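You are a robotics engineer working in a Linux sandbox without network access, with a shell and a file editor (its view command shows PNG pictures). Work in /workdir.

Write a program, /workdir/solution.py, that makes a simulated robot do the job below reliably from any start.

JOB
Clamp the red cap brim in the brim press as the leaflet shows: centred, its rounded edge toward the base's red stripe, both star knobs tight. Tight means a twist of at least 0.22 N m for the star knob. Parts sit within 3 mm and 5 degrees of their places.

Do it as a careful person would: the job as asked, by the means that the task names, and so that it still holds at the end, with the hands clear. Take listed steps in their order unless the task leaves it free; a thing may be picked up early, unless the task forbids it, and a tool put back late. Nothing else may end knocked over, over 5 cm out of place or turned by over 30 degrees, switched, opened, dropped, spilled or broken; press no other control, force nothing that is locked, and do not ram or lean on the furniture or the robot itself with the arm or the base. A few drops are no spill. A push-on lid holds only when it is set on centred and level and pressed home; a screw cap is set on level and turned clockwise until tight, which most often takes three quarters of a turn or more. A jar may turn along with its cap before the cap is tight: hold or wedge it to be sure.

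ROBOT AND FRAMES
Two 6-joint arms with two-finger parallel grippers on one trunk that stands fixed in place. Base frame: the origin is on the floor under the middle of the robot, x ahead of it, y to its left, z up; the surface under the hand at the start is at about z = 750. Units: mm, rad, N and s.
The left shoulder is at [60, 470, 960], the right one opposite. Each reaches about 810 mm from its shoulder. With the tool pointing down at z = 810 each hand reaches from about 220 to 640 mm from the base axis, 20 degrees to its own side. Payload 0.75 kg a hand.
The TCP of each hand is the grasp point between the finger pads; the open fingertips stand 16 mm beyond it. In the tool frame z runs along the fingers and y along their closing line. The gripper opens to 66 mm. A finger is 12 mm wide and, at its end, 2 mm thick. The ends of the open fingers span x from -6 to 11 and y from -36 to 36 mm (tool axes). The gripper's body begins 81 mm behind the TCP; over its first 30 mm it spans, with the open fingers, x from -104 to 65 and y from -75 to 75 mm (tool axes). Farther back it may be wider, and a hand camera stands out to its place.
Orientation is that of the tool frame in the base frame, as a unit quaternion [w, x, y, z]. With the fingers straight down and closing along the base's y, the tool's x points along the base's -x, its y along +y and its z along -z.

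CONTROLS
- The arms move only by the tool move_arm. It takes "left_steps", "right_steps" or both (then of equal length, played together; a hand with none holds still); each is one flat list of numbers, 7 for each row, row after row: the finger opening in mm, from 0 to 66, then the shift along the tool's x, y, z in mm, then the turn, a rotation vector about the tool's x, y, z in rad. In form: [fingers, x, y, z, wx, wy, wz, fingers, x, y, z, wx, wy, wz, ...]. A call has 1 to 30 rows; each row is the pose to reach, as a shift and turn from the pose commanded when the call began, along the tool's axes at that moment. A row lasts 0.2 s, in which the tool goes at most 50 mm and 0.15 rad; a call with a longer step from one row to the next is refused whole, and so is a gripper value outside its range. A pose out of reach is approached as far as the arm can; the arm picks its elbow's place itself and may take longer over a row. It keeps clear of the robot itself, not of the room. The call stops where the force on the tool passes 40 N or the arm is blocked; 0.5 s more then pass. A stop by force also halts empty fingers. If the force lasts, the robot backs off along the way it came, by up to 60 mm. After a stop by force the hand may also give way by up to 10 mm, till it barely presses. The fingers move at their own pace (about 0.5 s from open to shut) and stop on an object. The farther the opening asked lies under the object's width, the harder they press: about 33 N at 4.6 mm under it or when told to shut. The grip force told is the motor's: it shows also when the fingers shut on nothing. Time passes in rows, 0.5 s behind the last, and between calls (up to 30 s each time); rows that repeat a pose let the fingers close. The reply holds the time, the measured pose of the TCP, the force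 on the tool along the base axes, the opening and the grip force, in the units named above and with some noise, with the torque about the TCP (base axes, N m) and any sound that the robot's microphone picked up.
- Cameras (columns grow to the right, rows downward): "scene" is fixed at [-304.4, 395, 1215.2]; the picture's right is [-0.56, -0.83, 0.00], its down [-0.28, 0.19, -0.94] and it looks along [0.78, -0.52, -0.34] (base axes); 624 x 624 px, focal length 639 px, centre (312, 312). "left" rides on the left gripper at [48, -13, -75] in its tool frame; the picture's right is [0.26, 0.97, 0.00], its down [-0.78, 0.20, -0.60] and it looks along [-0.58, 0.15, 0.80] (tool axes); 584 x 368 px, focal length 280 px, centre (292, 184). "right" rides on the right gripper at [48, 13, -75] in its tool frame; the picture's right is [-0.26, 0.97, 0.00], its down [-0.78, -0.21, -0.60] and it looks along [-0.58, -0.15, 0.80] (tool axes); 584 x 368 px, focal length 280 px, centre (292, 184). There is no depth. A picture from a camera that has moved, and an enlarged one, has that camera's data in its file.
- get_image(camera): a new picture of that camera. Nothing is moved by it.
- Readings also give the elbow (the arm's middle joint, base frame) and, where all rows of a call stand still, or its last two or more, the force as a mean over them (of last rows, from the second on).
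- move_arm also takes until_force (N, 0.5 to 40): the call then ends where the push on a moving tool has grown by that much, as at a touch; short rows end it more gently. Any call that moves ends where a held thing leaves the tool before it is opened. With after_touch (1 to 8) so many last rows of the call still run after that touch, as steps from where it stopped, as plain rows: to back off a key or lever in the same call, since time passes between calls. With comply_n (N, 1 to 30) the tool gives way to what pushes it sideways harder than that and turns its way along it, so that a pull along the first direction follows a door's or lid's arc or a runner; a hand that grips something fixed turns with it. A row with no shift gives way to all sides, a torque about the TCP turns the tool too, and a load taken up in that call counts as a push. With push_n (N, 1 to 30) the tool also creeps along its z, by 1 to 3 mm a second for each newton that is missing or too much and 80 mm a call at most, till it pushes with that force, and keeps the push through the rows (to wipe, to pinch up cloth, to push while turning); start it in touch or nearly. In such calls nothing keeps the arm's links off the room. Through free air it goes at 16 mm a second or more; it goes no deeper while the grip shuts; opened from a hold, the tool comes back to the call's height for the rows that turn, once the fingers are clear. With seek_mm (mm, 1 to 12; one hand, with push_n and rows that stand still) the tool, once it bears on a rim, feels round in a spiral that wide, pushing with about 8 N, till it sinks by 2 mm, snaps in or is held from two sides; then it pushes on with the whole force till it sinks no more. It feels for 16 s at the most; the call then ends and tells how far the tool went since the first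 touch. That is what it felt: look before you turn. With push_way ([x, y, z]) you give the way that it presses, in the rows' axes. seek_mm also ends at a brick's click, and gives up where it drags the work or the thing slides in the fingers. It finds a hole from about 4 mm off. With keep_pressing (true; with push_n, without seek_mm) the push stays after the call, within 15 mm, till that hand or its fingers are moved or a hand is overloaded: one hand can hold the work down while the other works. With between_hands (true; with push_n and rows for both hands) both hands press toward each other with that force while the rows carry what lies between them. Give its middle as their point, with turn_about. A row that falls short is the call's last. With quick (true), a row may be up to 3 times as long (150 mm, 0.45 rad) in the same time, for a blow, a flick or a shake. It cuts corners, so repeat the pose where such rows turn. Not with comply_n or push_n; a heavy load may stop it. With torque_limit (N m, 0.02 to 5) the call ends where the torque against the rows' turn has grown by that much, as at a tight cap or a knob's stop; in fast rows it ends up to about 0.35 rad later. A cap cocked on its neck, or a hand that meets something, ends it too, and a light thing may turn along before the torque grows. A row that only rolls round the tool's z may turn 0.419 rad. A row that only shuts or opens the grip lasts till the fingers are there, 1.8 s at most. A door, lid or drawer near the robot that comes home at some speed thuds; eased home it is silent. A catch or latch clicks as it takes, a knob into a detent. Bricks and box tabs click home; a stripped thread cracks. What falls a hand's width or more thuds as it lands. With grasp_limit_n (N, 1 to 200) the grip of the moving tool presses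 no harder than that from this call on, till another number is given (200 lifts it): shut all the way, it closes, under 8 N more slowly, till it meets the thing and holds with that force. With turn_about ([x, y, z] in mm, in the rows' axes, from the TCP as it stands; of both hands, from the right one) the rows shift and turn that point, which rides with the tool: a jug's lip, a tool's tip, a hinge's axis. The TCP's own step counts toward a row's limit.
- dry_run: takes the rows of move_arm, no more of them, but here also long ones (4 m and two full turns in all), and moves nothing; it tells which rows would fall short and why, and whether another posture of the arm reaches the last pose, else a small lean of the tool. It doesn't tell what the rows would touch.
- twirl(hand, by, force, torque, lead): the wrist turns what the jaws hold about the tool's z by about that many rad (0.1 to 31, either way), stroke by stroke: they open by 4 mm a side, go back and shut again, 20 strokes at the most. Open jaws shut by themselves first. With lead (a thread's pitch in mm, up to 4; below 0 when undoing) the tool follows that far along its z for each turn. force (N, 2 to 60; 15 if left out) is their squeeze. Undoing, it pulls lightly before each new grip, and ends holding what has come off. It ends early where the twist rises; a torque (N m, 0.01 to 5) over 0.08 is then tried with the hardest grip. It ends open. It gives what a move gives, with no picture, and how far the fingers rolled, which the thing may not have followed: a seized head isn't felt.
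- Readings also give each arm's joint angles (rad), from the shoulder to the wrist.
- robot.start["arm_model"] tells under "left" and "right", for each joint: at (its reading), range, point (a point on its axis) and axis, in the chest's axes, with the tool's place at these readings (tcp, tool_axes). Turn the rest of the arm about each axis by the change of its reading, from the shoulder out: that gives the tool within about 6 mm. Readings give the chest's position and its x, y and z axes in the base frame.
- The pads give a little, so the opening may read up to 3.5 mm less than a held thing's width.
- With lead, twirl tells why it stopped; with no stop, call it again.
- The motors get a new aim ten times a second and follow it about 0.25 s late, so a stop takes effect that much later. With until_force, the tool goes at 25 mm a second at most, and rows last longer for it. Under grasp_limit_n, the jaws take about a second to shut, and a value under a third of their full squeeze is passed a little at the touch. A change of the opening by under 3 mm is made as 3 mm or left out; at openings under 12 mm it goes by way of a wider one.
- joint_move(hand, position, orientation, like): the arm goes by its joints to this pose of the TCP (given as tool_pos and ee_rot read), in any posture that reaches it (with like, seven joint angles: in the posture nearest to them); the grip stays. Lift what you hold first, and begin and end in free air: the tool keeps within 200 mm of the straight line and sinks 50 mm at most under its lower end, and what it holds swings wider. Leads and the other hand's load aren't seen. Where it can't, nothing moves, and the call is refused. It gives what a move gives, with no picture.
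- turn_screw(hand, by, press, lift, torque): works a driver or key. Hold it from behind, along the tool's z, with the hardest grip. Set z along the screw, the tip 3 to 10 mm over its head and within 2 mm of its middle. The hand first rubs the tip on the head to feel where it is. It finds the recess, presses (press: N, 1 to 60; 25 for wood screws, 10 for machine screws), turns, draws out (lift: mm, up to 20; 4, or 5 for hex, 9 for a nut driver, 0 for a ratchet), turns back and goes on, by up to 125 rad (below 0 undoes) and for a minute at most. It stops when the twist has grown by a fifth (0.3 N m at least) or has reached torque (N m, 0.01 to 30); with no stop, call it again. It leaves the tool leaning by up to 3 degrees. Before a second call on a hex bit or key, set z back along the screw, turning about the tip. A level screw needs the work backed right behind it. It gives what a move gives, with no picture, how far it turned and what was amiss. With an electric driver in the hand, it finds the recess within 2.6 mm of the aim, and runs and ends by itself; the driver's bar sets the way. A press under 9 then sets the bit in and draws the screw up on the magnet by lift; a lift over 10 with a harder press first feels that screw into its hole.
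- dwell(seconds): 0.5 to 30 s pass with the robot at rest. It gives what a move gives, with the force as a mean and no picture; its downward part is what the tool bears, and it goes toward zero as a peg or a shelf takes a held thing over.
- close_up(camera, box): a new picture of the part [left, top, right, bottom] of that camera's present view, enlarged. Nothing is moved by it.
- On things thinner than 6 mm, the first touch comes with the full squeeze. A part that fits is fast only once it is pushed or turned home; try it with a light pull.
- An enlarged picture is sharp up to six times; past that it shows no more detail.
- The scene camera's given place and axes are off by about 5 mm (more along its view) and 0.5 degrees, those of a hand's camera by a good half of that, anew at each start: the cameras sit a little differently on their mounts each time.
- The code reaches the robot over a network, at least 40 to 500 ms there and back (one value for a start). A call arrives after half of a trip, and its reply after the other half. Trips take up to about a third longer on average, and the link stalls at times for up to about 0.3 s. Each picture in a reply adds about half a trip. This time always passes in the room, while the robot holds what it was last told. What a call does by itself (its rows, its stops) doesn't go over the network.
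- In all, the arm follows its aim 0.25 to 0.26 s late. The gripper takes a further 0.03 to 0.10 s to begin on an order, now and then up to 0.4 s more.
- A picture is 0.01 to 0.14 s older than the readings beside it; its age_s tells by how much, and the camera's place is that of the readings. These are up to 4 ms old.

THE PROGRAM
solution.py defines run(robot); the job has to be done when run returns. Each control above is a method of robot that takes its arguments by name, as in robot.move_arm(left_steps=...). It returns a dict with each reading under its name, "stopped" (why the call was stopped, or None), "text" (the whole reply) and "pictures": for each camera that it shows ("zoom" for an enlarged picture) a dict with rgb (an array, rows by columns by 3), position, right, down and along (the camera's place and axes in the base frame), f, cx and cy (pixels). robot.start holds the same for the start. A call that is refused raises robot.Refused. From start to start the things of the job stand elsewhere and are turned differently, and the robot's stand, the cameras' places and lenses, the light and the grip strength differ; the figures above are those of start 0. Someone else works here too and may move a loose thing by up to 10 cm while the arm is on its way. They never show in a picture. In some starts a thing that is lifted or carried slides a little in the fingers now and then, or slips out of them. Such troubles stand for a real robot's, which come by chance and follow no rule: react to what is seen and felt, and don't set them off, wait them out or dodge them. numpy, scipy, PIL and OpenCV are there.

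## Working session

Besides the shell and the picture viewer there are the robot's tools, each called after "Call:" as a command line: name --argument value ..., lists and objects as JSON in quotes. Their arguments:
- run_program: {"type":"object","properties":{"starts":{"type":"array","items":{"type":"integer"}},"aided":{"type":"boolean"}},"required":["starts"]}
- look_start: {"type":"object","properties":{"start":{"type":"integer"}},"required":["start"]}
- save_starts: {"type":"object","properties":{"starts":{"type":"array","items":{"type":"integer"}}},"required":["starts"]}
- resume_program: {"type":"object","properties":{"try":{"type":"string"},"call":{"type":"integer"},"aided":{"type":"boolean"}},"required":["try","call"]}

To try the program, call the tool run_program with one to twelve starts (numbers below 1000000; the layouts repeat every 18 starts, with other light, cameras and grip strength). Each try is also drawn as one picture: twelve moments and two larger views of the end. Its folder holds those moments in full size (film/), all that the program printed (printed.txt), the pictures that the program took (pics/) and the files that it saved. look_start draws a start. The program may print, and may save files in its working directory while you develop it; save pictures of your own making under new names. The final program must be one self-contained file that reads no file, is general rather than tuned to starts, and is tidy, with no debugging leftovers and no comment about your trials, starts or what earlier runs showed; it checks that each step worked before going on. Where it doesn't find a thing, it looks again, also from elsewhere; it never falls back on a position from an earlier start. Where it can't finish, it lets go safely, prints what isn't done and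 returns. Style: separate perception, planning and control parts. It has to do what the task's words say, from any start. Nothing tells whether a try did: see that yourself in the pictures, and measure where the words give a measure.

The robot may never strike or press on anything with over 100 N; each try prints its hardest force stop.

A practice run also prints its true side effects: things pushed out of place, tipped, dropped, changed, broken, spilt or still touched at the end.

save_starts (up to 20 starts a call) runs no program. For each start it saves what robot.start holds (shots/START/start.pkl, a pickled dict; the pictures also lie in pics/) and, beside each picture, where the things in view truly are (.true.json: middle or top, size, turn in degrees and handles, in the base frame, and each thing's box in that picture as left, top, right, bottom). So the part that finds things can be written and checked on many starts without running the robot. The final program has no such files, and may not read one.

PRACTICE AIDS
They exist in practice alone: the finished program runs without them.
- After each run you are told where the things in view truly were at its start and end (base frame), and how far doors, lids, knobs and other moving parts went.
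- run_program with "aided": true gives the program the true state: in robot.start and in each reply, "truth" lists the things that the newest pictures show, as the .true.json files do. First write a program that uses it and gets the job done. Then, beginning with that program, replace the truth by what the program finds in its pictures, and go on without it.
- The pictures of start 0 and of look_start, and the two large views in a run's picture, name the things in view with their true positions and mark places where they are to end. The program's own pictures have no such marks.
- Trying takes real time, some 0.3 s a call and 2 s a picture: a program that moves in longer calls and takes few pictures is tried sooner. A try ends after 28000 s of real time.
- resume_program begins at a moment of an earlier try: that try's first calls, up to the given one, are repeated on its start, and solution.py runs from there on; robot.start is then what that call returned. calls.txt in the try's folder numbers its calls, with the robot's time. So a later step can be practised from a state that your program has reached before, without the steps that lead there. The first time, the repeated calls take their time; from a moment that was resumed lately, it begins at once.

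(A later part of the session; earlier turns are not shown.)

```bash
cd /workdir && cat src/70_job.py
```

```text
# ======================================================================================
# The job
# ======================================================================================

class Job:
    """The leaflet's steps."""

    def __init__(self, robot):
        self.worker = Worker(robot)
        self.world, self.eyes = self.worker.world, self.worker.eyes
        studs = (STUD_X, -STUD_X)
        bar = PLATE_TOP + SLEEVE_LENGTH + BAR_TOP - BAR_BOTTOM
        self.seats = ([Seat(LOWER, shift(z=PLATE_TOP), 4.5), Seat(BRIM, shift(z=28.6), 3)]
                      + [Seat(SLEEVE, shift(x, 0, PLATE_TOP), STUD_TOP - PLATE_TOP, 3) for x in studs]
                      + [Seat(UPPER, shift(z=bar - BAR_TOP), STUD_TOP - PLATE_TOP - SLEEVE_LENGTH, 2)]
                      + [Seat(WASHER, shift(x, 0, bar), STUD_TOP - bar, 4) for x in studs]
                      + [Seat(KNOB, shift(x, 0, bar + WASHER_THICKNESS), 8, 6) for x in studs])
        self.base_placed_at = None

    @property
    def base(self):
        return self.world.all(BASE)[0]

    def seats_for(self, kind):
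        return [seat for seat in self.seats if seat.kind is kind]

    def errand(self, thing, seat):
        return Errand(self.world, self.worker.reaches, self.worker.terrain(thing), thing, seat)

    # ---- trouble

    def attempt(self, step, subject, tries):
        """Repeat a step until it reports success, setting things right after each trouble."""
        trouble = None
        for _ in range(tries):
            try:
                if trouble:
                    self.recover(trouble, subject)
                trouble = None
                if step():
                    return
            except Trouble as new:
                print(f"Trouble: {new}.")
                trouble = new
        raise Trouble(f"the {subject.kind.name} would not go to its place")

    def recover(self, trouble, thing):
        """Get the hand clear, and see where the thing is now."""
        worker = self.worker
        lost = thing.parent in HANDS and not worker.feel(thing)
        if worker.busy:
            worker.back_off(thing.kind.grip.opening if thing.kind.grip else BasePlanner.OPENING)
        if isinstance(trouble, Lost):
            thing, lost = trouble.thing, True
        if lost or (thing.parent not in HANDS and not worker.look_at(thing, 2)):
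            ways = {KNOB: shift(z=[1, 7]), WASHER: [shift(), *turn_z(np.arange(6)) @ shift(z=7) @ turn_x(0.55)]}
            seats = [self.base.local @ seat.local @ way for seat in self.seats_for(thing.kind)
                     for way in ways.get(thing.kind, [shift()])]
            worker.refind(thing, [self.world.pose(thing)] + seats)

    # ---- checks

    def miss(self, thing, seat):
        """How far a thing lies from its seat, as a share of what is put up with."""
        misses = offset(self.base.local @ seat.local, self.world.pose(thing) @ thing.kind.twins)
        miss = misses[norm(misses[:, 3:]).argmin()]
        print("   miss", thing.kind.name, miss[:3].round(1), np.degrees(miss[3:]).round(1))
        turn = norm(miss[3:]) / 0.07 if thing.kind.grip.spins < 3 else norm(miss[3:5]) / 0.25
        across, up = (4, {KNOB: 12, SLEEVE: 8}.get(thing.kind, 4)) if seat.on_stud else (2.5, 2.5)
        return max(norm(miss[:2]) / across, miss[2] / up, -miss[2] / 5, turn)

    def sits(self, thing, seat, share=1.0):
        """Whether a thing sits in its seat; the brim and doubtful cases are measured from two more sides."""
        miss = self.miss(thing, seat)
        if miss < 3 and (thing.kind is BRIM or miss > 0.8 * share):
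            self.world.loosen(thing, spread_of(thing.kind, thing.local, 1.5, 1.5, 0.02, 0.02))
            if not self.worker.look_at(thing, 2):
                raise Lost(thing)
            miss = self.miss(thing, seat)
        return miss < share

    def check_brim(self):
        """The brim lies loose until the knobs are on. If it has been pushed, uncover it to put it right."""
        brim, upper = self.seats_for(BRIM) + self.seats_for(UPPER)

        def step():
            brim.done = self.sits(brim.thing, brim, 1.1 if upper.done else 0.9)
            return True

        self.attempt(step, brim.thing, 3)
        if not brim.done and upper.done:
            upper.done = False
            self.attempt(lambda: self.move(upper.thing, upper, [], aside=True), upper.thing, 4)

    # ---- the steps

    def survey(self):
        """Look over the table, then over the boards and what lies round them, then for what is still missing."""
        worker, eyes = self.worker, self.eyes
        worker.begin()
        views = [eyes.look("scene")]
        points = np.mgrid[170:760:25, -480:500:25, TABLE + 10:TABLE + 11].reshape(3, -1).T

        def near(x, y, along, across):
            return np.exp(-((points[:, 0] - x) / along) ** 2 - ((points[:, 1] - y) / across) ** 2)

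        for width in (260, 500):
            for hand, y in zip(HANDS, (200, -200)):
                views += worker.tour(hand, points, near(430, y, width, width), 4)
            if eyes.find_landmarks(views):
                break
        else:
            raise Trouble("the two boards are nowhere to be seen")
        boards, between = [eyes.home(BRIM), eyes.home(KNOB)], eyes.home(BASE)
        for hand in reversed(HANDS):
            own = min(boards, key=lambda place: norm(place - worker.reaches[hand].shoulder))
            views += worker.tour(hand, points, 2 * near(*own[:2], 190, 130) + near(*between[:2], 190, 100), 4)
        eyes.find_all(views)
        if not self.world.all(BASE):
            worker.find(BASE, views)
        for seat in self.seats:
            seat.parent = self.base
            if len(self.world.all(seat.kind)) < len(self.seats_for(seat.kind)):
                worker.find(seat.kind, views)
            seat.thing = self.world.all(seat.kind)[self.seats_for(seat.kind).index(seat)]

    def place_base(self):
        """Slide the base to where upright tools reach its studs."""
        worker, base, fees = self.worker, self.base, iter(1.5 * 1.4 ** np.arange(12))

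        def step():
            drag = BasePlanner(self.world, worker.reaches, worker.terrain(base), self.seats).next_drag(base, next(fees))
            return drag is None or worker.drag(base, *drag)

        self.attempt(step, base, 12)
        self.base_placed_at = base.local

    def move(self, thing, seat, shunned, aside=False):
        """Take a thing up and set it down, in its seat or on the way there."""
        worker = self.worker
        if thing.parent not in HANDS:
            hand, local = self.errand(thing, seat).grasp(shunned)
            shunned.append(self.world.pose(thing) @ local)
            worker.take(hand, thing, local)
        place = self.errand(thing, seat).destination(aside)
        worker.set_down(thing, place)
        worker.let_go(thing, place)
        return True

    def fill(self, seat):
        """Bring a thing to its seat and see that it sits there."""
        thing, shunned, held = seat.thing, [], []

        def step():
            held.append(thing.parent in HANDS)
            if seat.kind is LOWER and norm(offset(self.base_placed_at, self.base.local)[:3]) > 20:
                if held[-1]:
                    self.move(thing, seat, shunned, aside=True)
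                self.place_base()
                return False
            share = 0.7 if thing.kind is BRIM and len(held) < 4 else 1
            if not held[-1] and self.sits(thing, seat, share):
                return True
            self.move(thing, seat, shunned, aside=held[-2:] == [True, True])
            return self.sits(thing, seat, share)

        self.attempt(step, thing, 14)
        if thing.parent is not seat.parent:
            local = inv(self.base.local) @ self.world.pose(thing)
            self.world.put(thing, self.base, local, spread_of(thing.kind, local, 1, 1, 0.02, 0.02))

    def screw_on(self, seat):
        self.fill(seat)
        self.attempt(lambda: self.worker.tighten(seat) if self.miss(seat.thing, seat) < 2 else self.fill(seat),
                     seat.thing, 5)

    def inspect(self):
        """Look the finished press over; a step counts as done only if its thing still sits."""
        for seat in self.seats:
            self.world.loosen(seat.thing, spread_of(seat.kind, seat.thing.local, 1, 0.5, 0.01, 0.01))
        self.worker.look_at(self.base, 3)
        for seat in self.seats:
            seat.done = self.miss(seat.thing, seat) < 1.2

    def work(self):
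        self.survey()
        self.place_base()
        for _ in range(2 * len(self.seats)):
            seat = next((seat for seat in self.seats if not seat.done), None)
            if seat is None:
                return self.inspect()
            if seat.kind is KNOB:
                self.screw_on(seat)
            else:
                self.fill(seat)
            seat.done = True
            if seat in (self.seats_for(SLEEVE)[-1], self.seats_for(UPPER)[0]):
                self.check_brim()

    def leave(self):
        """Put down what is still held and take the hands away."""
        worker = self.worker
        for seat in self.seats:
            with suppress(Trouble):
                if seat.thing and worker.feel(seat.thing):
                    self.move(seat.thing, seat, [], aside=True)
            with suppress(Trouble):
                if seat.thing and worker.feel(seat.thing):
                    worker.drop_off(seat.thing.parent)
        for _ in range(2):
            with suppress(Trouble):
                if worker.busy:
                    worker.back_off(WIDE_OPEN)
            with suppress(Trouble):
                worker.park()


def run(robot):
    job = Job(robot)
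    try:
        job.work()
    except (Trouble, ValueError) as trouble:
        print(f"Giving up: {trouble}.")
    job.leave()
    undone = [seat.kind.name for seat in job.seats if not seat.done]
    print("Not done: " + ", ".join(undone) + "." if undone else "The brim is clamped.")
```

```bash
cd /workdir && cat src/65_skills.py
```

```text
# ======================================================================================
# Control: skills
# ======================================================================================

class Worker:
    """Looks about, takes up, sets down, drags and screws. One arm works, the other is parked."""

    PARKS = {hand: shift(300, y, TABLE + 360) @ tool_down(0) for hand, y in zip(HANDS, (440, -440))}
    STROKE = (-1.8, 2.2)       # the wrist's roll at the start and at the end of a stroke
    SEARCH = ((130, 0), (130, 0.05), (250, 0.05), (250, 0.1), (700, 0.15))   # radius, concession on the score
    TIGHT = 0.32               # N m beyond the friction of an idle stroke

    def __init__(self, robot):
        self.world = World(robot.start)
        self.link = Link(robot, self.world)
        self.eyes = Eyes(self.link, self.world)
        self.arms = {hand: Arm(self.link, hand) for hand in HANDS}
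        self.reaches = {hand: Reach(self.world, hand) for hand in HANDS}
        self.blanks = {hand: self.eyes.view_of(hand, robot.start["pictures"][hand], robot.start) for hand in HANDS}
        self.busy = None

    def terrain(self, without=None):
        return Terrain(self.world, self.eyes.known, without)

    # ---- getting about

    def begin(self):
        for hand, arm in self.arms.items():
            arm.jump(self.world.joints_for(hand, self.PARKS[hand]))

    def park(self):
        if self.busy:
            self.travel(self.busy, self.PARKS[self.busy])
            self.busy = None

    def travel(self, hand, goal):
        """Go up, across and down to a tool pose in free air."""
        if self.busy != hand:
            self.park()
        self.busy, arm = hand, self.arms[hand]
        if not arm.in_step:
            arm.jump(arm.aim)
        near = finger_points(max(arm.opening, arm.reading("opening")))
        if arm.held:
            near = np.vstack([near, carry(arm.held.local, arm.held.kind.surface[0][::2])])
        arm.follow(self.reaches[hand].route(goal, self.terrain(), near))

    def slide(self, hand, *goals, speed=12.0):
        """Go straight through these tool poses."""
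        ends = (self.arms[hand].tool,) + goals
        self.arms[hand].follow(np.vstack([self.reaches[hand].line(*pair) for pair in zip(ends, goals)]), speed)

    def rise(self, hand, height):
        self.slide(hand, *self.reaches[hand].raised(self.arms[hand].tool, np.linspace(0, height, 3))[1:], speed=20)

    def back_off(self, opening):
        """After trouble: free the fingers from what they touch but should not hold, and get clear."""
        arm = self.arms[self.busy]
        if not arm.held and arm.opening < opening:
            arm.relax()
            arm.open(opening)
        if arm.tool[2, 3] < TABLE + 170:
            self.rise(self.busy, min(TABLE + 190 - arm.tool[2, 3], 90))

    # ---- looking

    def tour(self, hand, points, need, count, close=False):
        """Pictures from several sides that cover these points according to need."""
        tools = self.reaches[hand].viewpoints(self.blanks[hand], points, need, count, self.terrain() if close else None)
        self.arms[hand].opening, views = WIDE_OPEN, []
        while tools:
            steps = np.abs(self.world.joints_for(hand, np.array(tools)) - self.arms[hand].q).max(1)
            self.travel(hand, tools.pop(steps.argmin()))
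            views.append(self.eyes.look(hand))
        return views

    def free_hands(self, point):
        """The hands that hold nothing, the handier one for this point first."""
        return sorted((hand for hand in HANDS if not self.arms[hand].held),
                      key=lambda hand: norm(self.reaches[hand].shoulder - point) - 60 * (hand == self.busy))

    def glance(self, hand, thing):
        """Take a picture from where the hand is. Gives whether the thing is in view; if so, it has to fit."""
        found = self.eyes.digest(self.eyes.look(hand), thing).get(thing)
        if found and not found.good:
            raise Lost(thing)
        return bool(found)

    def look_at(self, thing, count):
        """Measure a thing from several sides. Gives whether most pictures show it."""
        points = carry(self.world.pose(thing), thing.kind.surface[0][::8])
        views = self.tour(self.free_hands(points.mean(0))[0], points, np.ones(len(points)), count, close=True)
        fits = [self.eyes.digest(view, thing).get(thing) for view in views]
        return 2 * sum(found.good for found in fits if found) >= count

    def search(self, kind, around, stages, without=None, guesses=(), views=()):
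        """Find a thing, first near a point, then farther out. Gives its pose and the views.

        Each stage looks where the pictures so far show least, then closely at the best doubtful candidate.
        """
        eyes, views, examined = self.eyes, list(views), []

        def look(hand, points, need, count, close):
            for view in self.tour(hand, points, need, count, close):
                eyes.digest(view, without=without)
                views.append(view)

        for radius, concession in stages:
            (x0, y0), (x1, y1) = area = area_round(around, radius)
            points = np.mgrid[x0:x1:14j, y0:y1:14j, TABLE + 20:TABLE + 21].reshape(3, -1).T
            for hand in self.free_hands(around)[:1 + (radius > 300)]:
                look(hand, points, 0.1 ** eyes.coverage(views, points), 3, radius < 300)
            for again in (True, False):
                found = eyes.candidates(kind, views, area, 2, without, [*guesses, *examined])
                if found and found[0][0] > kind.sure_score - concession:
                    return found[0][1], views
                fresh = [T for _, T in found if all(norm((T - other)[:3, 3]) > 30 for other in examined)]
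                if not (again and fresh):
                    break
                examined.append(fresh[0])
                points = carry(fresh[0], kind.surface[0][::8])
                look(self.free_hands(points[0])[0], points, np.ones(len(points)), 2, True)
        raise Trouble(f"the {kind.name} is nowhere to be seen")

    def find(self, kind, views):
        """Search for a thing that these views did not show for sure."""
        T, more = self.search(kind, self.eyes.home(kind), self.SEARCH[2:], views=views)
        self.world.add(kind, *found_at(kind, T))
        self.review(more[len(views):])

    def refind(self, thing, guesses):
        """Search for a thing round the place where it was last."""
        T, views = self.search(thing.kind, thing.kind.middle_at(self.world.pose(thing)), self.SEARCH, thing, guesses)
        self.world.put(thing, None, *found_at(thing.kind, T))
        self.review(views)

    def review(self, views):
        for view in views:
            self.eyes.digest(view)
        self.eyes.chart(views)

    # ---- taking up and setting down

    def approach(self, hand, thing, local, opening, distance):
        """Bring the open fingers round a thing, with two looks on the way."""
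        arm, world = self.arms[hand], self.world
        goal = world.pose(thing) @ local
        way = (self.reaches[hand].backed(goal, distance, self.terrain()) - goal)[:3, 3]
        arm.opening = opening
        self.travel(hand, shift(*way) @ goal)
        for shares in ((0.85, 0.45), (0.3, 0)):
            world.loosen(thing, spread_of(thing.kind, thing.local, 0.7, 0.1, 0.002, 0.005))
            self.glance(hand, thing)
            goal = world.pose(thing) @ local
            self.slide(hand, *(shift(*share * way) @ goal for share in shares))
        if (miss := norm(offset(arm.tool, goal)[:3])) > 4.5:
            raise Trouble(f"the fingers came to rest {miss:.0f} mm from their place at the {thing.kind.name}")

    def grip(self, hand, kind):
        arm = self.arms[hand]
        arm.shut(kind.grip.force)
        if abs(arm.reading("opening") + 1.5 - kind.grip.width) > 4.5:
            raise Trouble(f"the fingers closed to {arm.reading('opening'):.0f} mm at the {kind.name}")

    def take(self, hand, thing, local):
        """Grip a thing with the tool at this pose in its axes, and lift it clear."""
        self.approach(hand, thing, local, thing.kind.grip.opening, 90)
        T = inv(self.arms[hand].tool) @ self.world.pose(thing)
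        self.grip(hand, thing.kind)
        self.world.put(thing, hand, *gripped(thing.kind, T))
        self.rise(hand, 50)
        self.check_hold(thing)

    def feel(self, thing):
        """Whether a thing is still in the fingers; if not, it is taken to lie below them."""
        if thing.parent in HANDS and self.arms[thing.parent].reading("opening") < thing.kind.grip.width / 2 - 3:
            T = thing.kind.resting(0, 0, *self.arms[thing.parent].tool[:2, 3], TABLE)
            self.world.put(thing, None, T, spread_of(thing.kind, T, 1, 1, 0.01, 0.01))
        return thing.parent in HANDS

    def check_hold(self, thing):
        """Feel that the thing is still held and see how it lies in the fingers. Gives what the picture shows."""
        if not self.feel(thing):
            raise Lost(thing)
        view, local = self.eyes.look(thing.parent), thing.local
        matches = []
        for doubt in (1, 3, 7):
            self.world.put(thing, thing.parent, *gripped(thing.kind, local, doubt))
            matches.append((self.eyes.measure(view, thing).match - doubt / 40, doubt))
            if max(matches)[0] > 0.8:
                break
        self.world.put(thing, thing.parent, *gripped(thing.kind, local, max(matches)[1]))
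        return self.eyes.digest(view)

    def tool_over(self, seat, thing, height):
        """The tool pose that puts the held thing so high over a seat."""
        return shift(z=height) @ self.world.pose(seat.parent) @ seat.local @ inv(thing.local)

    def way_off(self, seat, thing):
        """How far a thing lies from a seat, along the room's axes."""
        return (self.world.pose(thing) - self.world.pose(seat.parent) @ seat.local)[:3, 3]

    def aim(self, thing, seat):
        """Look at the held thing and at the press under it."""
        seen = self.check_hold(thing)
        if seat.parent:
            press = [found for other, found in seen.items() if seat.parent in (other, other.parent)]
            if sum(found.points for found in press) > 100 and max(found.match for found in press) < 0.5:
                raise Lost(seat.parent)
            if thing not in seen or not seen[thing].good:
                raise Trouble(f"the {thing.kind.name} is not seen in the fingers")

    def enter(self, thing, seat, feeling):
        """Lower the held thing into the mouth of its seat, if need be feeling for it. Gives whether it went in."""
        hand = thing.parent
        inside = max(seat.entry - 9, seat.drop - 2)
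        heights = (seat.entry + 14, seat.entry + 3 if feeling else inside)
        self.slide(hand, *(self.tool_over(seat, thing, height) for height in heights), speed=8)
        if feeling:
            self.arms[hand].seek()
        if not seat.parent:
            return True
        self.world.loosen(seat.parent, spread_of(BASE, seat.parent.local, 1.0, 0.01, 1e-4, 0.008))
        if thing.kind is KNOB:
            return self.start_thread(thing, seat)
        found = self.check_hold(thing).get(thing)
        level = abs(self.world.pose(thing)[2, 2]) > np.cos(0.25)
        return (not found or found.good) and level and self.way_off(seat, thing)[2] < max((seat.entry + inside) / 2 + 1, 2.5)

    def set_down(self, thing, seat):
        """Lower the held thing into a seat; where it catches, lift it, look and try again."""
        hand = thing.parent
        for attempt in range(5):
            self.travel(hand, self.tool_over(seat, thing, seat.entry + 25))
            self.aim(thing, seat)
            if self.enter(thing, seat, feeling=attempt > 0 and thing.kind in (SLEEVE, UPPER)):
                break
            self.rise(hand, 25 + seat.entry - self.way_off(seat, thing)[2])
        else:
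            raise Trouble(f"the {thing.kind.name} catches on its way down")
        if thing.kind is not KNOB and self.way_off(seat, thing)[2] > seat.drop + 3:
            self.slide(hand, self.tool_over(seat, thing, seat.drop))

    def let_go(self, thing, seat):
        """Open the fingers, rise, and see that the thing has stayed. A stud leaves it little play."""
        hand, world = thing.parent, self.world
        local = inv(world.pose(seat.parent)) @ world.pose(thing)
        if thing.kind is not KNOB:
            local[2, 3] = seat.local[2, 3]
        if seat.on_stud:
            local[:2, 3] = seat.local[:2, 3]
        self.arms[hand].open(min(thing.kind.grip.width + 16, WIDE_OPEN))
        world.put(thing, seat.parent, local, spread_of(thing.kind, local, 0.5 if seat.on_stud else 1.5, 1.5, 0.04, 0.03))
        self.rise(hand, 45)
        with suppress(Lost):
            if self.glance(hand, thing):
                return
        if not self.look_at(thing, 2):
            raise Lost(thing)

    def drop_off(self, hand):
        """As a last resort, lower what the hand holds until it touches, and let go."""
        arm = self.arms[hand]
        goal = shift(z=TABLE + 15 - arm.tool[2, 3]) @ arm.tool
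        with suppress(Trouble):
            path = self.reaches[hand].line(arm.tool, goal)
            arm.float_through(path, until_force=12)
        thing = arm.held
        self.world.put(thing, None, *found_at(thing.kind, self.world.pose(thing)))
        arm.open(WIDE_OPEN)
        self.rise(hand, 90)

    # ---- the base

    def drag(self, base, hand, local, stud, step):
        """Draw the base along by a stud, then find where it has got to."""
        arm, world = self.arms[hand], self.world
        self.approach(hand, base, local, BasePlanner.OPENING, 120)
        arm.shut(200)
        start, state = arm.tool, state_of(world.pose(base))[None]
        try:
            lead = BasePlanner.LEAD / 2
            for _ in range(3):
                short = norm(step) - (arm.tool - start)[:2, 3] @ unit(step)
                if short < 8 or arm.reading("opening") < 3:
                    break
                self.slide(hand, shift(*(step + lead * unit(step))) @ start)
                lead = min(lead + norm(step) - (arm.tool - start)[:2, 3] @ unit(step), 2 * BasePlanner.LEAD)
            arm.relax()
        finally:
            for _ in range(20):
                state = BasePlanner.drawn(state, stud, (arm.tool - start)[None, :2, 3] / 20)
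            T = shift(*state[0, :2], TABLE) @ turn_z(state[0, 2])
            world.put(base, None, T, spread_of(BASE, T, 10, 0.2, 0.001, 0.1))
        arm.open(BasePlanner.OPENING)
        self.rise(hand, 80)
        self.refind(base, [base.local])

    # ---- the knobs

    def stroke(self, hand, seat, press=0.0):
        """Turn the tool clockwise about a stud, to the end of a stroke. Gives whether the twist rose before."""
        arm = self.arms[hand]
        axis = shift(*(self.world.pose(seat.parent) @ seat.local)[:3, 3])
        angle = self.STROKE[1] - arm.q[5]
        turns = turn_z(-np.linspace(0, angle, 2 + int(abs(angle) / 0.14)))
        tools = shift(z=-press) @ axis @ turns @ inv(axis) @ arm.tool
        path = self.reaches[hand].checked(self.world.joints_for(hand, tools))
        arm.float_through(path[:1])
        try:
            arm.float_through(path[1:], torque_limit=0.12)
        except Stopped:
            arm.float_through(arm.q[None])
            return True
        return False

    def start_thread(self, knob, seat):
        """Give the knob its first turn on the stud's tip. Gives whether it then stands a light pull."""
        hand, arm = knob.parent, self.arms[knob.parent]
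        roll = arm.q[5]
        if self.stroke(hand, seat, press=6):
            arm.roll(roll - 1 - arm.q[5], 0.14)
            raise Trouble("the star knob binds on its stud")
        start = arm.tool
        for height in (9, 14):
            self.slide(hand, shift(z=height) @ start, speed=8)
            if (arm.tool - start)[2, 3] < height - 5.5:
                arm.relax()
                return True
        return False

    def draw_tight(self, hand, idle):
        """Turn on in small steps until the twist is well beyond that of an idle stroke."""
        arm = self.arms[hand]
        while arm.aim[5] < arm.model.high[5] - 0.15:
            arm.roll(0.05, 0.03)
            print("   twist", round(arm.twist, 2), round(idle, 2), round(arm.q[5], 2))
            if arm.twist > idle + self.TIGHT:
                return True
        return False

    def knob_hold(self, hand, knob):
        """The strain, and the tool's pose in the knob's axes, of an upright hold at the start of a stroke."""
        holds = turn_z(np.arange(6) * WHOLE / 6) @ shift(z=KNOB.grip.station + 6) @ tool_down(0)
        tools = self.world.pose(knob) @ holds
        best = np.argmin(np.nan_to_num(np.abs(self.world.joints_for(hand, tools)[:, 5] - self.STROKE[0]), nan=9))
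        return self.reaches[hand].strain(tools[best]), holds[best]

    def stand_on_stud(self, knob, seat, turned):
        """The knob is on its thread, so only its height and turn are in doubt; the base may have crept."""
        local = (shift(*seat.local[:2, 3], knob.local[2, 3] - PITCH * turned / WHOLE)
                 @ turn_z(heading(knob.local[:3, 0]) - turned))
        self.world.put(knob, seat.parent, local, spread_of(KNOB, local, 0.3, 0.7, 0.002, 0.25))
        self.world.loosen(seat.parent, spread_of(BASE, seat.parent.local, 1.5, 0.01, 1e-4, 0.012))

    def tighten(self, seat):
        """Screw the knob on this seat down, stroke by stroke, and draw it tight."""
        knob, world = seat.thing, self.world
        self.stand_on_stud(knob, seat, 0)
        hand = min(HANDS, key=lambda hand: self.knob_hold(hand, knob)[0] - 0.3 * (hand == self.busy))
        arm, idle = self.arms[hand], [0.14]
        self.approach(hand, knob, self.knob_hold(hand, knob)[1], KNOB.grip.opening, 60)
        for _ in range(16):
            self.grip(hand, KNOB)
            start = arm.q[5]
            if self.stroke(hand, seat):
                tight = self.draw_tight(hand, np.median(idle))
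            else:
                tight, idle = False, idle + [arm.twist]
            print("   stroke", round(arm.q[5] - start, 2), round(arm.twist, 2), arm.tool[:3, 3].round(1), arm.reading("ft_force"), arm.reading("opening"), self.way_off(seat, knob).round(1), [t["centre"] for t in self.link.reply.get("truth", []) if t["name"] == "star knob"])
            self.stand_on_stud(knob, seat, arm.q[5] - start)
            arm.open(KNOB.grip.opening)
            if tight:
                self.rise(hand, 45)
                if self.way_off(seat, knob)[2] > 3.5:
                    raise Trouble("the star knob is stiff before it is down")
                return True
            arm.roll(self.STROKE[0] - arm.q[5], 0.4)
            self.glance(hand, knob)
            goal = world.pose(knob) @ self.knob_hold(hand, knob)[1]
            if not arm.in_step:
                arm.jump(arm.aim)
            arm.roll(world.joints_for(hand, goal)[5] - arm.q[5], 0.4)
            if norm(offset(arm.tool, goal)[:3]) > 2:
                self.slide(hand, goal)
        raise Trouble("the star knob turns without getting tight")


def gripped(kind, T, doubt=1):
    """The pose in the tool, and its covariance, of a thing at T once the fingers have centred it."""
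    station = carry(T, np.array([[0, 0, kind.grip.station]]))[0]
    if kind.grip.spins == 2:
        turn = rot(np.cross(T[:3, 1], Y * np.sign(T[1, 1])))
    else:
        turn = rot(np.cross(T[:3, 2], unit(T[:3, 2] * (1, 0, 1))))
    middle = shift(*station * (1, 0, 1))
    T = middle @ pose(turn, np.zeros(3)) @ shift(*-station) @ T
    about = adjoint(inv(T) @ middle)
    pivot = (0.07 if kind is WASHER else 0.05) * doubt
    spread = about @ np.diag(np.square([1.5 * doubt, 0.6, 1.5 * doubt, 0.015, pivot, 0.015])) @ about.T
    spread[5, 5] += {KNOB: 0.25, BRIM: 0.05}.get(kind, 0) ** 2
    return T, spread
```

```bash
cd /workdir && cat src/50_planning.py src/60_control.py
```

```text
# ======================================================================================
# Planning: what is in the way, and how the arms get past it
# ======================================================================================

def finger_points(*openings):
    """Points along the fingers' long edges and faces."""
    levels = np.array(FINGER_TIP + FINGER_ROOT)[::-1]
    z = np.array([16, 12, 7, 1, -6, -15, -25, -36, -50, -66])
    back, front, inner, outer = (np.interp(z, levels[:, 0], column) for column in levels.T[1:])
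    edges = [(back, inner), (front, inner), (back, outer), (front, outer), ((back + front) / 2, outer)]
    return np.vstack([np.c_[x, side * (y + opening / 2), z][:10 if i == 0 else 2]
                      for i, opening in enumerate(openings) for x, y in edges for side in (1, -1)])


# Centres of 12 mm balls that fill out the near side of the gripper's body and its cameras.
BODY_POINTS = np.array([(x, y, -93) for x in np.linspace(-92, 53, 8) for y in np.linspace(-63, 63, 7)]
                       + [(x, y, z) for x, z in ((-120, -125), (-120, -150), (55, -125)) for y in (-25, 0, 25)])


class Terrain:
    """The heights of all that stands on the table. Where it was not seen to be bare, it counts as cluttered."""

    CLUTTER = 90.0
    MARGINS = ((0, 12), (2, 16), (4, 22), (8, 30), (16, 36), (28, 44))   # of fingers and of BODY_POINTS

    def __init__(self, world, known, without=None):
        self.heights = np.full(TABLE_GRID.shape, TABLE, np.float32)
        for thing in world.things:
            if thing is not without and thing.parent not in HANDS:
                points = carry(world.pose(thing), thing.kind.cloud)
                np.maximum.at(self.heights, TABLE_GRID.index(points), points[:, 2].astype(np.float32))
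        self.heights = cv2.morphologyEx(self.heights, cv2.MORPH_CLOSE, np.ones((3, 3), np.uint8))
        cluttered, columns = ~known, known.shape[1]
        near_edge = int(np.median(known[:, columns // 3:-columns // 3].argmax(0)))
        cluttered[:near_edge + 8] = False
        self.heights[cluttered] = np.maximum(self.heights[cluttered], TABLE + self.CLUTTER)
        self.known, self.maps = known, {}

    def grown(self, margin):
        if margin not in self.maps:
            self.maps[margin] = cv2.dilate(self.heights, disc(margin / TABLE_GRID.cell)) + margin - 1.5
        return self.maps[margin]

    def room(self, tools, near_points):
        """How many of the margins the gripper keeps at each pose; `near_points` ride with the tool."""
        tools, kept = tools.astype(np.float32), True
        for points, margins in zip((near_points, BODY_POINTS), zip(*self.MARGINS)):
            points = carry(tools, points.astype(np.float32))
            cells = np.ravel_multi_index(TABLE_GRID.index(points), TABLE_GRID.shape)
            kept = kept & np.array([(points[..., 2] > self.grown(m).ravel()[cells]).all(-1) for m in margins])
        return kept.sum(0)

    @cached_property
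    def free_radius(self):
        """How far each cell lies from the nearest step in height."""
        steps = cv2.morphologyEx(self.heights, cv2.MORPH_GRADIENT, np.ones((3, 3), np.uint8)) > 1.5
        flat = self.known & ~steps & (self.heights < TABLE + BOARD_TOP + 2)
        return ndimage.distance_transform_edt(flat) * TABLE_GRID.cell


class Reach:
    """What one arm can reach, and by which way."""

    def __init__(self, world, hand):
        self.world, self.hand, self.model = world, hand, world.arms[hand]

    @property
    def shoulder(self):
        return carry(self.world.stand(self.hand), self.model.shoulder[None])[0]

    def strain(self, tools):
        """What each tool pose costs the arm: little in mid range, infinite beyond it."""
        q = self.world.joints_for(self.hand, tools)
        bends = q[..., [2, 4]]
        fine = ((q > self.model.low + 0.12) & (q < self.model.high - 0.12)).all(-1) & (bends > 0.28).all(-1)
        return np.where(fine, 16 * (np.maximum(0.62 - bends, 0) ** 2).sum(-1) + 0.08 * q[..., 5] ** 2, np.inf)

    def raised(self, tool, heights):
        """The pose raised by each height, and drawn in where the arm is too short for that."""
        tools = shift(z=heights) @ tool
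        wrist = carry(tools, np.array([[0, 0, -self.model.lengths[2]]]))[..., 0, :] - self.shoulder
        longest = max(0.975 * self.model.lengths[:2].sum(), norm(wrist[0]))
        excess = np.maximum(norm(wrist[:, :2]) - np.sqrt(longest ** 2 - wrist[:, 2] ** 2), 0)
        return shift(*(-excess[:, None] * unit(wrist[:, :2])).T) @ tools

    def backed(self, tool, distance, terrain):
        """The pose drawn back along the fingers, or raised where there is no room or reach for that."""
        back = tool @ shift(z=-distance)
        if np.isfinite(self.strain(back)) and terrain.room(back[None], finger_points(WIDE_OPEN))[0] >= 3:
            return back
        return self.raised(tool, np.array([0, distance]))[1]

    def line(self, start, end):
        """Joint readings that take the tool straight from one pose to another."""
        twist = offset(start, end)
        shares = np.linspace(0, 1, 2 + int(norm(twist[:3]) / 12))[1:, None]
        return self.checked(self.world.joints_for(self.hand, start @ nudge(shares * twist)))

    def checked(self, path):
        if not ((path > self.model.low + 0.03) & (path < self.model.high - 0.03)).all():
            raise Trouble(f"the way leads out of the {self.hand} arm's reach")
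        return path

    def route(self, goal, terrain, near_points):
        """Joint readings up, across and down to a tool pose, as low as leaves good room."""
        ends, options = (self.world.pose(self.hand), goal), []
        for level in min(end[2, 3] for end in ends) + np.array([0, 25, 50, 75, 100, 130, 160, 200, 250]):
            lifts = [self.raised(end, np.linspace(0, max(level - end[2, 3], 0), 5)) for end in ends]
            up, down = self.world.joints_for(self.hand, np.array(lifts))
            path = np.vstack([up, down[::-1]])
            if ((path > self.model.low + 0.03) & (path < self.model.high - 0.03)).all():
                across = self.world.tool(self.hand, np.linspace(up[-1], down[-1], 60))
                options.append((terrain.room(across, near_points).min(), -level, path[1:]))
        room, _, path = max(options, key=lambda option: option[:2], default=(0, 0, None))
        if room < 3:
            raise Trouble(f"the {self.hand} arm finds no clear way")
        return path

    def viewpoints(self, view, points, need, count, terrain=None):
        """Tool poses whose pictures, masked like `view`, cover the points according to need."""
        x, y, z, yaw, lean = (a.ravel() for a in np.meshgrid(
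            np.arange(240, 530, 70), self.shoulder[1] - np.sign(self.shoulder[1]) * np.arange(0, 560, 60),
            [TABLE + 260] + [TABLE + 170] * (terrain is not None), np.arange(12) * WHOLE / 12, [-0.5, -0.25, 0, 0.3]))
        tools = shift(x, y, z) @ tool_down(yaw, lean)
        tools = tools[self.strain(tools) < 0.7]
        if terrain:
            tools = tools[terrain.room(tools, finger_points(WIDE_OPEN)) == len(terrain.MARGINS)]
        shown = view.shows(carry(inv(tools @ self.world.mount(self.hand)), points), 250 if terrain else 400)
        chosen = []
        for _ in range(count):
            best = np.argmax(shown @ need)
            chosen.append(tools[best])
            need = need * (1 - 0.5 * shown[best])
            shown[norm(tools[:, :3, 3] - tools[best, :3, 3]) < 80] *= 0.7
            shown[best] = 0
        return chosen


# ======================================================================================
# Planning: grasps, and places to change them
# ======================================================================================

@dataclass(eq=False)
class Seat:
    """A place for a thing: its pose in `parent`, and heights above that pose."""
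    kind: Kind
    local: np.ndarray
    entry: float = 0.0      # where it may first touch on the way down
    drop: float = 1.0       # where it is let go
    parent: Thing = None
    thing: Thing = None     # what sits there
    done: bool = False

    @property
    def on_stud(self):
        return self.parent is not None and self.kind not in (LOWER, BRIM)


class Errand:
    """The cheapest way to get a thing to its seat, putting it down for a new grasp where need be."""

    ROOM_COSTS = np.array([np.inf, 5, 2, 0.7, 0, 0, 0])
    RISE = 25.0

    def __init__(self, world, reaches, terrain, thing, seat):
        self.world, self.reaches, self.terrain, self.thing, self.seat = world, reaches, terrain, thing, seat
        self.kind, self.grip = thing.kind, thing.kind.grip
        self.fingers = finger_points(self.grip.opening, self.grip.width + 6)

    def costs(self, poses, holds, rise, most_slant=0.16):
        """For each hand, pose, twin and hold, the cost of having the tool there and `rise` above."""
        local = (self.kind.twins[:, None] @ holds).reshape(-1, 4, 4)
        down, slant = -poses[:, 2, :3] @ local[:, :3, 2].T, np.abs(poses[:, 2, :3] @ local[:, :3, 1].T)
        i, j = np.nonzero((down > 0.55) & (slant < np.maximum(slant.min(1, keepdims=True) + 0.05, most_slant)))
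        tools = poses[i] @ local[j]
        cost = np.array([np.maximum(reach.strain(tools), reach.strain(shift(z=rise) @ tools))
                         for reach in self.reaches.values()]) + 3 * np.arccos(np.minimum(down[i, j], 1)) ** 2
        for part in np.array_split(np.flatnonzero(np.isfinite(cost).any(0)), len(tools) // 4000 + 1):
            cost[:, part] += self.ROOM_COSTS[self.terrain.room(tools[part], self.fingers)]
        out = np.full((len(HANDS),) + down.shape, np.inf)
        out[:, i, j] = cost + 6 * slant[i, j]
        return out.reshape(len(HANDS), len(poses), -1, len(holds))

    def seat_costs(self, seat, holds):
        """As `costs`, at a seat. A knob goes on its stud only when held along the tool's axis."""
        T = shift(z=seat.drop + 1) @ self.world.pose(seat.parent) @ seat.local
        cost = self.costs(T[None], holds, max(seat.entry - seat.drop, 0) + self.RISE)[:, 0]
        if self.kind is KNOB and seat.parent:
            star = carry(inv(holds), np.array([[0, 0, self.grip.station]]))[:, 0]
            cost[..., (holds[:, 2, 2] > -np.cos(0.1)) | (np.abs(star[:, 0]) > 2.5)] = np.inf
        return cost

    @cached_property
    def stopovers(self):
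        """Resting poses on free, flat places."""
        grid, free = TABLE_GRID, self.terrain.free_radius.copy()
        cells = grid.point(*np.indices(grid.shape))
        free[np.min([norm(cells - reach.shoulder[:2]) for reach in self.reaches.values()], 0) > 600] = 0
        poses = []
        while len(poses) < 400 and free.max() > 32:
            best = np.unravel_index(np.argmax(np.minimum(free, 60) - np.abs(cells[..., 1] - self.midway) / 10
                                              - 100 * (free <= 32)), grid.shape)
            free[norm(cells - cells[best]) < 45] = 0
            for roll, period in self.kind.rests[:3 if self.kind is KNOB else 1]:
                yaws = np.arange(0, period - 0.01, WHOLE / 12) if roll or self.grip.spins < 3 else np.zeros(1)
                poses += list(self.kind.resting(roll, yaws, *cells[best], self.terrain.heights[best]))
        poses = np.reshape(poses, (-1, 4, 4))
        return poses[self.terrain.free_radius[grid.index(carry(poses, self.kind.surface[0]))].min(1) > 10]

    @property
    def midway(self):
        return self.world.pose(self.seat.parent)[1, 3]

    @cached_property
    def tables(self):
        """The cost of each hand and hold at each stopover, and the cost of going on from each."""
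        holds, fees = self.grip.holds
        at = self.costs(shift(z=1) @ self.stopovers, holds, self.RISE).min(2)
        togo = self.seat_costs(self.seat, holds).min(1)
        for _ in range(2):
            onward = (at + (togo + fees)[:, None]).min((0, 2)) + self.grip.bother
            togo = np.minimum(togo, (at + onward[:, None]).min(1, initial=np.inf))
        return togo, onward

    def grasp(self, shunned=()):
        """The hand, and the tool's pose in the thing's axes, with which to take it up."""
        holds, fees = self.grip.holds
        T = self.world.pose(self.thing)
        level = turn_z(np.arctan2(-T[2, 0], T[2, 1]) * (self.grip.spins > 2 and abs(T[2, 2]) < 0.95))
        here = self.costs((T @ level)[None], holds, self.RISE, 0.5)[:, 0] + fees
        local = level @ self.kind.twins[:, None] @ holds
        for tool in shunned:
            here += 3 * (norm(offset(tool, T @ local.reshape(-1, 4, 4)) / np.repeat([25, 0.4], 3)) < 1
                         ).reshape(local.shape[:2])
        total = here + self.seat_costs(self.seat, holds).min(1)[:, None]
        if total.min() > here.min() + self.grip.bother + 1:
            total = here + self.tables[0][:, None]
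        if np.isinf(total.min()):
            raise Trouble(f"no hand can bring the {self.kind.name} to its place")
        hand, twin, hold = np.unravel_index(total.argmin(), total.shape)
        return HANDS[hand], local[twin, hold]

    def destination(self, aside=False):
        """The seat or a stopover, turned so that the thing can be set down there as it lies in the hand."""
        hand, holds = HANDS.index(self.thing.parent), inv(self.thing.local)[None]
        cost, seat = self.seat_costs(self.seat, holds)[hand, :, 0] + (np.inf if aside else 0), self.seat
        if cost.min() > self.grip.bother + 1 and len(self.stopovers):
            others = (self.costs(shift(z=1) @ self.stopovers, holds, self.RISE)[hand, :, :, 0]
                      + np.minimum(self.tables[1], 100)[:, None])
            if others.min() < cost.min():
                best = others.min(1).argmin()
                cost, seat = others[best], Seat(self.kind, self.stopovers[best])
        if np.isinf(cost.min()):
            raise Trouble(f"the {self.kind.name} cannot be set down as it is held")
        return replace(seat, local=seat.local @ self.kind.twins[cost.argmin()])


# ======================================================================================
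# Planning: a place for the base
# ======================================================================================

class BasePlanner:
    """The base is too heavy to lift, but slides when drawn by a stud. States are (x, y, yaw)."""

    UPRIGHT_REACH, DRAG_REACH = 560.0, 640.0   # from the shoulder, with the tool upright and leant
    GYRATION, STEP = 111.0, 12.0
    HEIGHT, OPENING, LEAD = 42.0, 36.0, 25.0   # of the grip on the stud; how far the command runs ahead
    RIM = np.array([(x, y, 0) for x in np.linspace(-135, 135, 9) for y in (-42, 0, 42) if y or abs(x) == 135])

    def __init__(self, world, reaches, terrain, seats):
        self.world, self.reaches, self.terrain, self.seats = world, reaches, terrain, seats
        self.shoulders = np.array([reach.shoulder[:2] for reach in reaches.values()])
        self.gap = ndimage.distance_transform_edt(terrain.known & (terrain.heights < TABLE + 2)) * TABLE_GRID.cell

    @staticmethod
    def lever(states, x):
        return np.asarray(x)[..., None] * np.stack([np.cos(states[:, 2]), np.sin(states[:, 2])], -1)

    @classmethod
    def drawn(cls, states, stud, step):
        """The states after a stud was drawn by a short step."""
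        lever = cls.lever(states, stud)
        turn = (lever[:, 0] * step[:, 1] - lever[:, 1] * step[:, 0]) / (STUD_X ** 2 + cls.GYRATION ** 2)
        states = states + np.c_[lever + step, turn]
        return states - np.c_[cls.lever(states, stud), 0 * turn]

    def clearance(self, states):
        return self.gap[TABLE_GRID.index(carry(shift(*states.T[:2]) @ turn_z(states[:, 2]), self.RIM))].min(1)

    def awkwardness(self, states):
        """How far the tools would have to lean at the seats, and how many things would change hands."""
        total = np.maximum(25 - self.clearance(states), 0) / 15
        backs = inv(shift(*states.T[:2]) @ turn_z(states[:, 2]))
        for thing in (thing for thing in self.world.things if thing.kind in (SLEEVE, KNOB) and not thing.parent):
            local = carry(backs, thing.kind.middle_at(thing.local)[None])[:, 0, :2]
            total += np.maximum(75 - norm(np.maximum(np.abs(local) - (130, 30), 0)), 0) / 15
        for seat in self.seats:
            ways = states[:, :2] + self.lever(states, seat.local[0, 3]) - self.shoulders[:, None]
            along = np.abs((ways * self.lever(states, 1)).sum(-1)) if seat.kind.grip.spins < 3 else norm(ways)
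            with np.errstate(invalid="ignore"):
                beyond = along - np.sqrt(self.UPRIGHT_REACH ** 2 - norm(ways) ** 2 + along ** 2 + 1e-6)
            beyond = np.nan_to_num(beyond, nan=500)
            cost = (np.maximum(beyond + 25, 0) / 25) ** 2 if seat.kind is KNOB else (np.maximum(beyond, 0) / 90) ** 2
            cost += np.maximum(beyond - (10 if seat.kind is KNOB else 110), 0)
            places = [self.world.pose(thing)[:2, 3] for thing in self.world.all(seat.kind)]
            own = norm(self.shoulders - np.mean(places, 0)).argmin()
            total += np.minimum(cost[own], cost[1 - own] + seat.kind.grip.bother)
        return total

    def drags(self, start, fee):
        """First drags (stud's x, shift) of the best plans of up to three drags, each costing `fee`; None is to stay."""
        states, spent, firsts = start[None], np.zeros(1), np.zeros((1, 3))
        tightest = min(self.clearance(states)[0] - 2, 8)
        plans = [(self.awkwardness(states), firsts)]
        for depth in range(3):
            index, stud, way = (a.ravel() for a in np.meshgrid(
                np.arange(len(states)), (-STUD_X, STUD_X), np.arange(24) * WHOLE / 24))
            states, spent, firsts, found = states[index], spent[index] + fee, firsts[index], []
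            step = self.STEP * np.c_[np.cos(way), np.sin(way)]
            hands = np.ones((len(states), len(HANDS)), bool)
            for count in range(1, 22):
                hands &= norm((states[:, :2] + self.lever(states, stud))[:, None] - self.shoulders) < self.DRAG_REACH
                states = self.drawn(states, stud, step)
                gap = self.clearance(states)
                spent = spent + self.STEP / 200 + (np.maximum(22 - gap, 0) / 25) ** 2
                firsts = firsts if depth else np.c_[stud, count * step]
                fine = (gap >= tightest) & hands.any(1)
                states, spent, firsts, stud, step, hands = (a[fine] for a in (states, spent, firsts, stud, step, hands))
                found += [(states, spent, firsts)] * (count > 2)
            states, spent, firsts = (np.concatenate(parts) for parts in zip(*found))
            order = np.argsort(spent)
            order = order[np.unique(np.round(states[order] / (8, 8, 0.06)), axis=0, return_index=True)[1]]
            states, spent, firsts = states[order], spent[order], firsts[order]
            plans.append((spent + self.awkwardness(states), firsts))
            order = np.unique(np.r_[np.argsort(plans[-1][0])[:100], np.arange(0, len(spent), len(spent) // 250 + 1)])
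            states, spent, firsts = states[order], spent[order], firsts[order]
        totals, firsts = (np.concatenate(parts) for parts in zip(*plans))
        order = np.argsort(totals)
        order = order[np.sort(np.unique(firsts[order], axis=0, return_index=True)[1])]
        return [(first[0], first[1:]) if first[0] else None for first in firsts[order[:40]]]

    def hold(self, base, stud, step):
        """The hand, and the tool's pose in the base's axes, that pushes the stud with a pad; or None."""
        yaw, lean = (a.ravel() for a in np.meshgrid(np.arange(36) * WHOLE / 36, np.arange(-0.6, 0.61, 0.1)))
        local = shift(stud, 0, self.HEIGHT) @ tool_down(yaw, lean) @ shift(-2, 0, -4)
        tools = self.world.pose(base) @ local
        askew = np.arccos(np.minimum(np.abs(tools[:, :2, 1] @ unit(step)), 1))
        cost = np.where(askew < 0.8, 3 * askew ** 2 + 3 * lean ** 2, np.inf)
        for share in (0, 0.5, 1):
            cost += Errand.ROOM_COSTS[self.terrain.room(shift(*share * step) @ tools, finger_points(self.OPENING))]
        moves = (shift(), shift(z=75), shift(*(step + self.LEAD * unit(step))), shift(*step, 75))
        cost = cost + [np.max([reach.strain(move @ tools) for move in moves], 0) for reach in self.reaches.values()]
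        hand, best = np.unravel_index(cost.argmin(), cost.shape)
        return (HANDS[hand], local[best]) if np.isfinite(cost.min()) else None

    def next_drag(self, base, fee):
        """The hand, hold, stud and shift of the best drag that can be done; None if it had best stay."""
        for drag in self.drags(state_of(self.world.pose(base)), fee):
            if drag is None:
                break
            if hold := self.hold(base, *drag):
                return *hold, *drag
        return None


def state_of(T):
    return np.r_[T[:2, 3], heading(T[:3, 0])]


# ======================================================================================
# Control
# ======================================================================================

class Link:
    """The robot; passes each new reading on to the world's estimate."""

    def __init__(self, robot, world):
        self.robot, self.world, self.reply = robot, world, robot.start

    def call(self, name, **arguments):
        try:
            reply = getattr(self.robot, name)(**arguments)
        except self.robot.Refused as refusal:
            raise Trouble(f"{name} was refused: {refusal}") from refusal
        if "left_opening" in reply:
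            self.reply = reply
            self.world.follow({hand: arm.read(reply) for hand, arm in self.world.arms.items()})
        return reply


class Arm:
    """One arm. Its soft joints trail their commands, so each command leads by the expected lag.

    The lag has a part from the arm's weight and a part from friction, which opposes the motion.
    """

    SAG = np.array([0, 0.023, 0.011, 0.004, 0.005, 0])
    FRICTION = np.array([0.0047, 0.005, 0.004, 0.002, 0.002, 0.005])
    FRICTION_BY_LOAD = np.array([0, 0.009, 0.003, 0, 0, 0])
    SMALLEST_STEP = np.array([0.0003, 0.001, 0.002, 0.001, 0.0005, 0.001])
    GIVE = np.array([0, 5.5, 6, 20, 20, 0]) * 1e-6   # rad for each N mm of a load

    def __init__(self, link, hand):
        self.link, self.world, self.hand = link, link.world, hand
        self.model = self.world.arms[hand]
        self.aim, self.in_step = None, False   # the commanded joint angles; whether they are known exactly
        self.opening, self.squeeze = WIDE_OPEN, 200

    @property
    def q(self):
        return self.world.last_joints[self.hand]

    @property
    def tool(self):
        return self.world.pose(self.hand)

    def reading(self, name):
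        return self.link.reply[f"{self.hand}_{name}"]

    @property
    def held(self):
        return next((thing for thing in self.world.things if thing.parent == self.hand), None)

    @property
    def twist(self):
        """The torque against a clockwise turn of the tool, with the last joint's friction."""
        return -self.model.tool(self.q)[:3, 2] @ self.reading("wrist_torque")

    def lag(self, q, way):
        loads = self.model.loads(q)
        lag = way * (self.FRICTION + self.FRICTION_BY_LOAD * np.abs(loads)) - self.SAG * loads
        if self.held:
            screws = self.model.screws(np.atleast_2d(q)[-1])
            levers = screws[2] + np.cross(screws[3:].T, self.model.tool(np.atleast_2d(q)[-1])[:3, 3])[:, 2]
            lag = lag + self.GIVE * levers * self.held.kind.grip.weight
        return lag

    def jump(self, q):
        """Go by the robot's own joint move, after which the commanded pose is known exactly."""
        T = self.model.tool(q)
        self.link.call("joint_move", hand=self.hand, position=T[:3, 3].tolist(),
                       orientation=np.roll(Rotation.from_matrix(T[:3, :3]).as_quat(), 1).tolist(),
                       like=self.model.as_read(q).tolist())
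        self.aim, self.in_step = q, True

    def send(self, commands, **options):
        """Play commanded joint angles, one set a row."""
        for part in np.array_split(commands, -(-len(commands) // 30)):
            rows = offset(self.model.tool(self.aim), self.model.tool(part))
            steps = np.c_[np.full(len(rows), self.opening), rows].ravel().tolist()
            reply = self.link.call("move_arm", **{self.hand + "_steps": steps}, grasp_limit_n=self.squeeze, **options)
            self.aim = part[-1]
            if reply["stopped"]:
                self.aim, self.in_step = self.q, False
                raise Stopped(f"the {self.hand} arm was stopped: {reply['stopped']}")

    def paced(self, commands, speed):
        """Rows along a dense path of commands, easing in and out, at up to `speed` mm a row."""
        tools = self.model.tool(commands)
        steps = offset(tools[:-1], tools[1:])
        rows = np.maximum(norm(steps[:, :3]) / speed, norm(steps[:, 3:]) / min(0.006 * speed, 0.14))
        rows = np.r_[0, np.cumsum(rows + 1e-9)]
        count = np.arange(int(rows[-1]) + 3)
        ramp = np.cumsum(np.minimum(np.minimum(count, count[::-1]) + 0.5, 1.5))
        return np.transpose([np.interp(ramp / ramp[-1] * rows[-1], rows, joint) for joint in commands.T])

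    def follow(self, path, speed=40.0):
        """Move through these joint readings, straight in the joints between them."""
        corners = np.vstack([self.q, path])
        commands, way, lag = [self.aim[None]], np.zeros(6), self.aim - self.q
        for start, end in zip(corners, corners[1:]):
            way = np.where(np.abs(end - start) > self.SMALLEST_STEP, np.sign(end - start), way)
            dense = np.linspace(start, end, 2 + int(np.abs(end - start).max() / 0.02))
            commands.append(dense + np.where(way != 0, self.lag(dense, way), lag))
        self.send(self.paced(np.vstack(commands), speed))

    def relax(self):
        """Stop pulling or pressing on what the tool touches."""
        self.send(self.paced(np.linspace(self.aim, self.q + self.lag(self.q, 0), 9), 20))

    def float_through(self, path, **options):
        """Go through these joint readings, one a row, with a lead for the arm's weight alone."""
        self.send(path + self.lag(path, 0), **options)

    def seek(self):
        """Press down lightly and feel round for a hole."""
        with suppress(Stopped):
            self.send(np.tile(self.aim, (2, 1)), push_n=5, seek_mm=5, push_way=(-self.tool[2, :3]).tolist())
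            self.aim, self.in_step = self.q + self.lag(self.q, 0), False

    def open(self, opening):
        self.opening = opening
        self.send(self.aim[None])

    def shut(self, force):
        self.opening, self.squeeze = 0.0, force
        self.send(np.tile(self.aim, (3, 1)))

    def roll(self, angle, step):
        """Turn the last joint alone, by about `step` a row."""
        angles = np.linspace(0, angle, 2 + int(abs(angle) / step))[1:]
        self.send(self.aim + np.outer(angles, np.eye(6)[5]))
```

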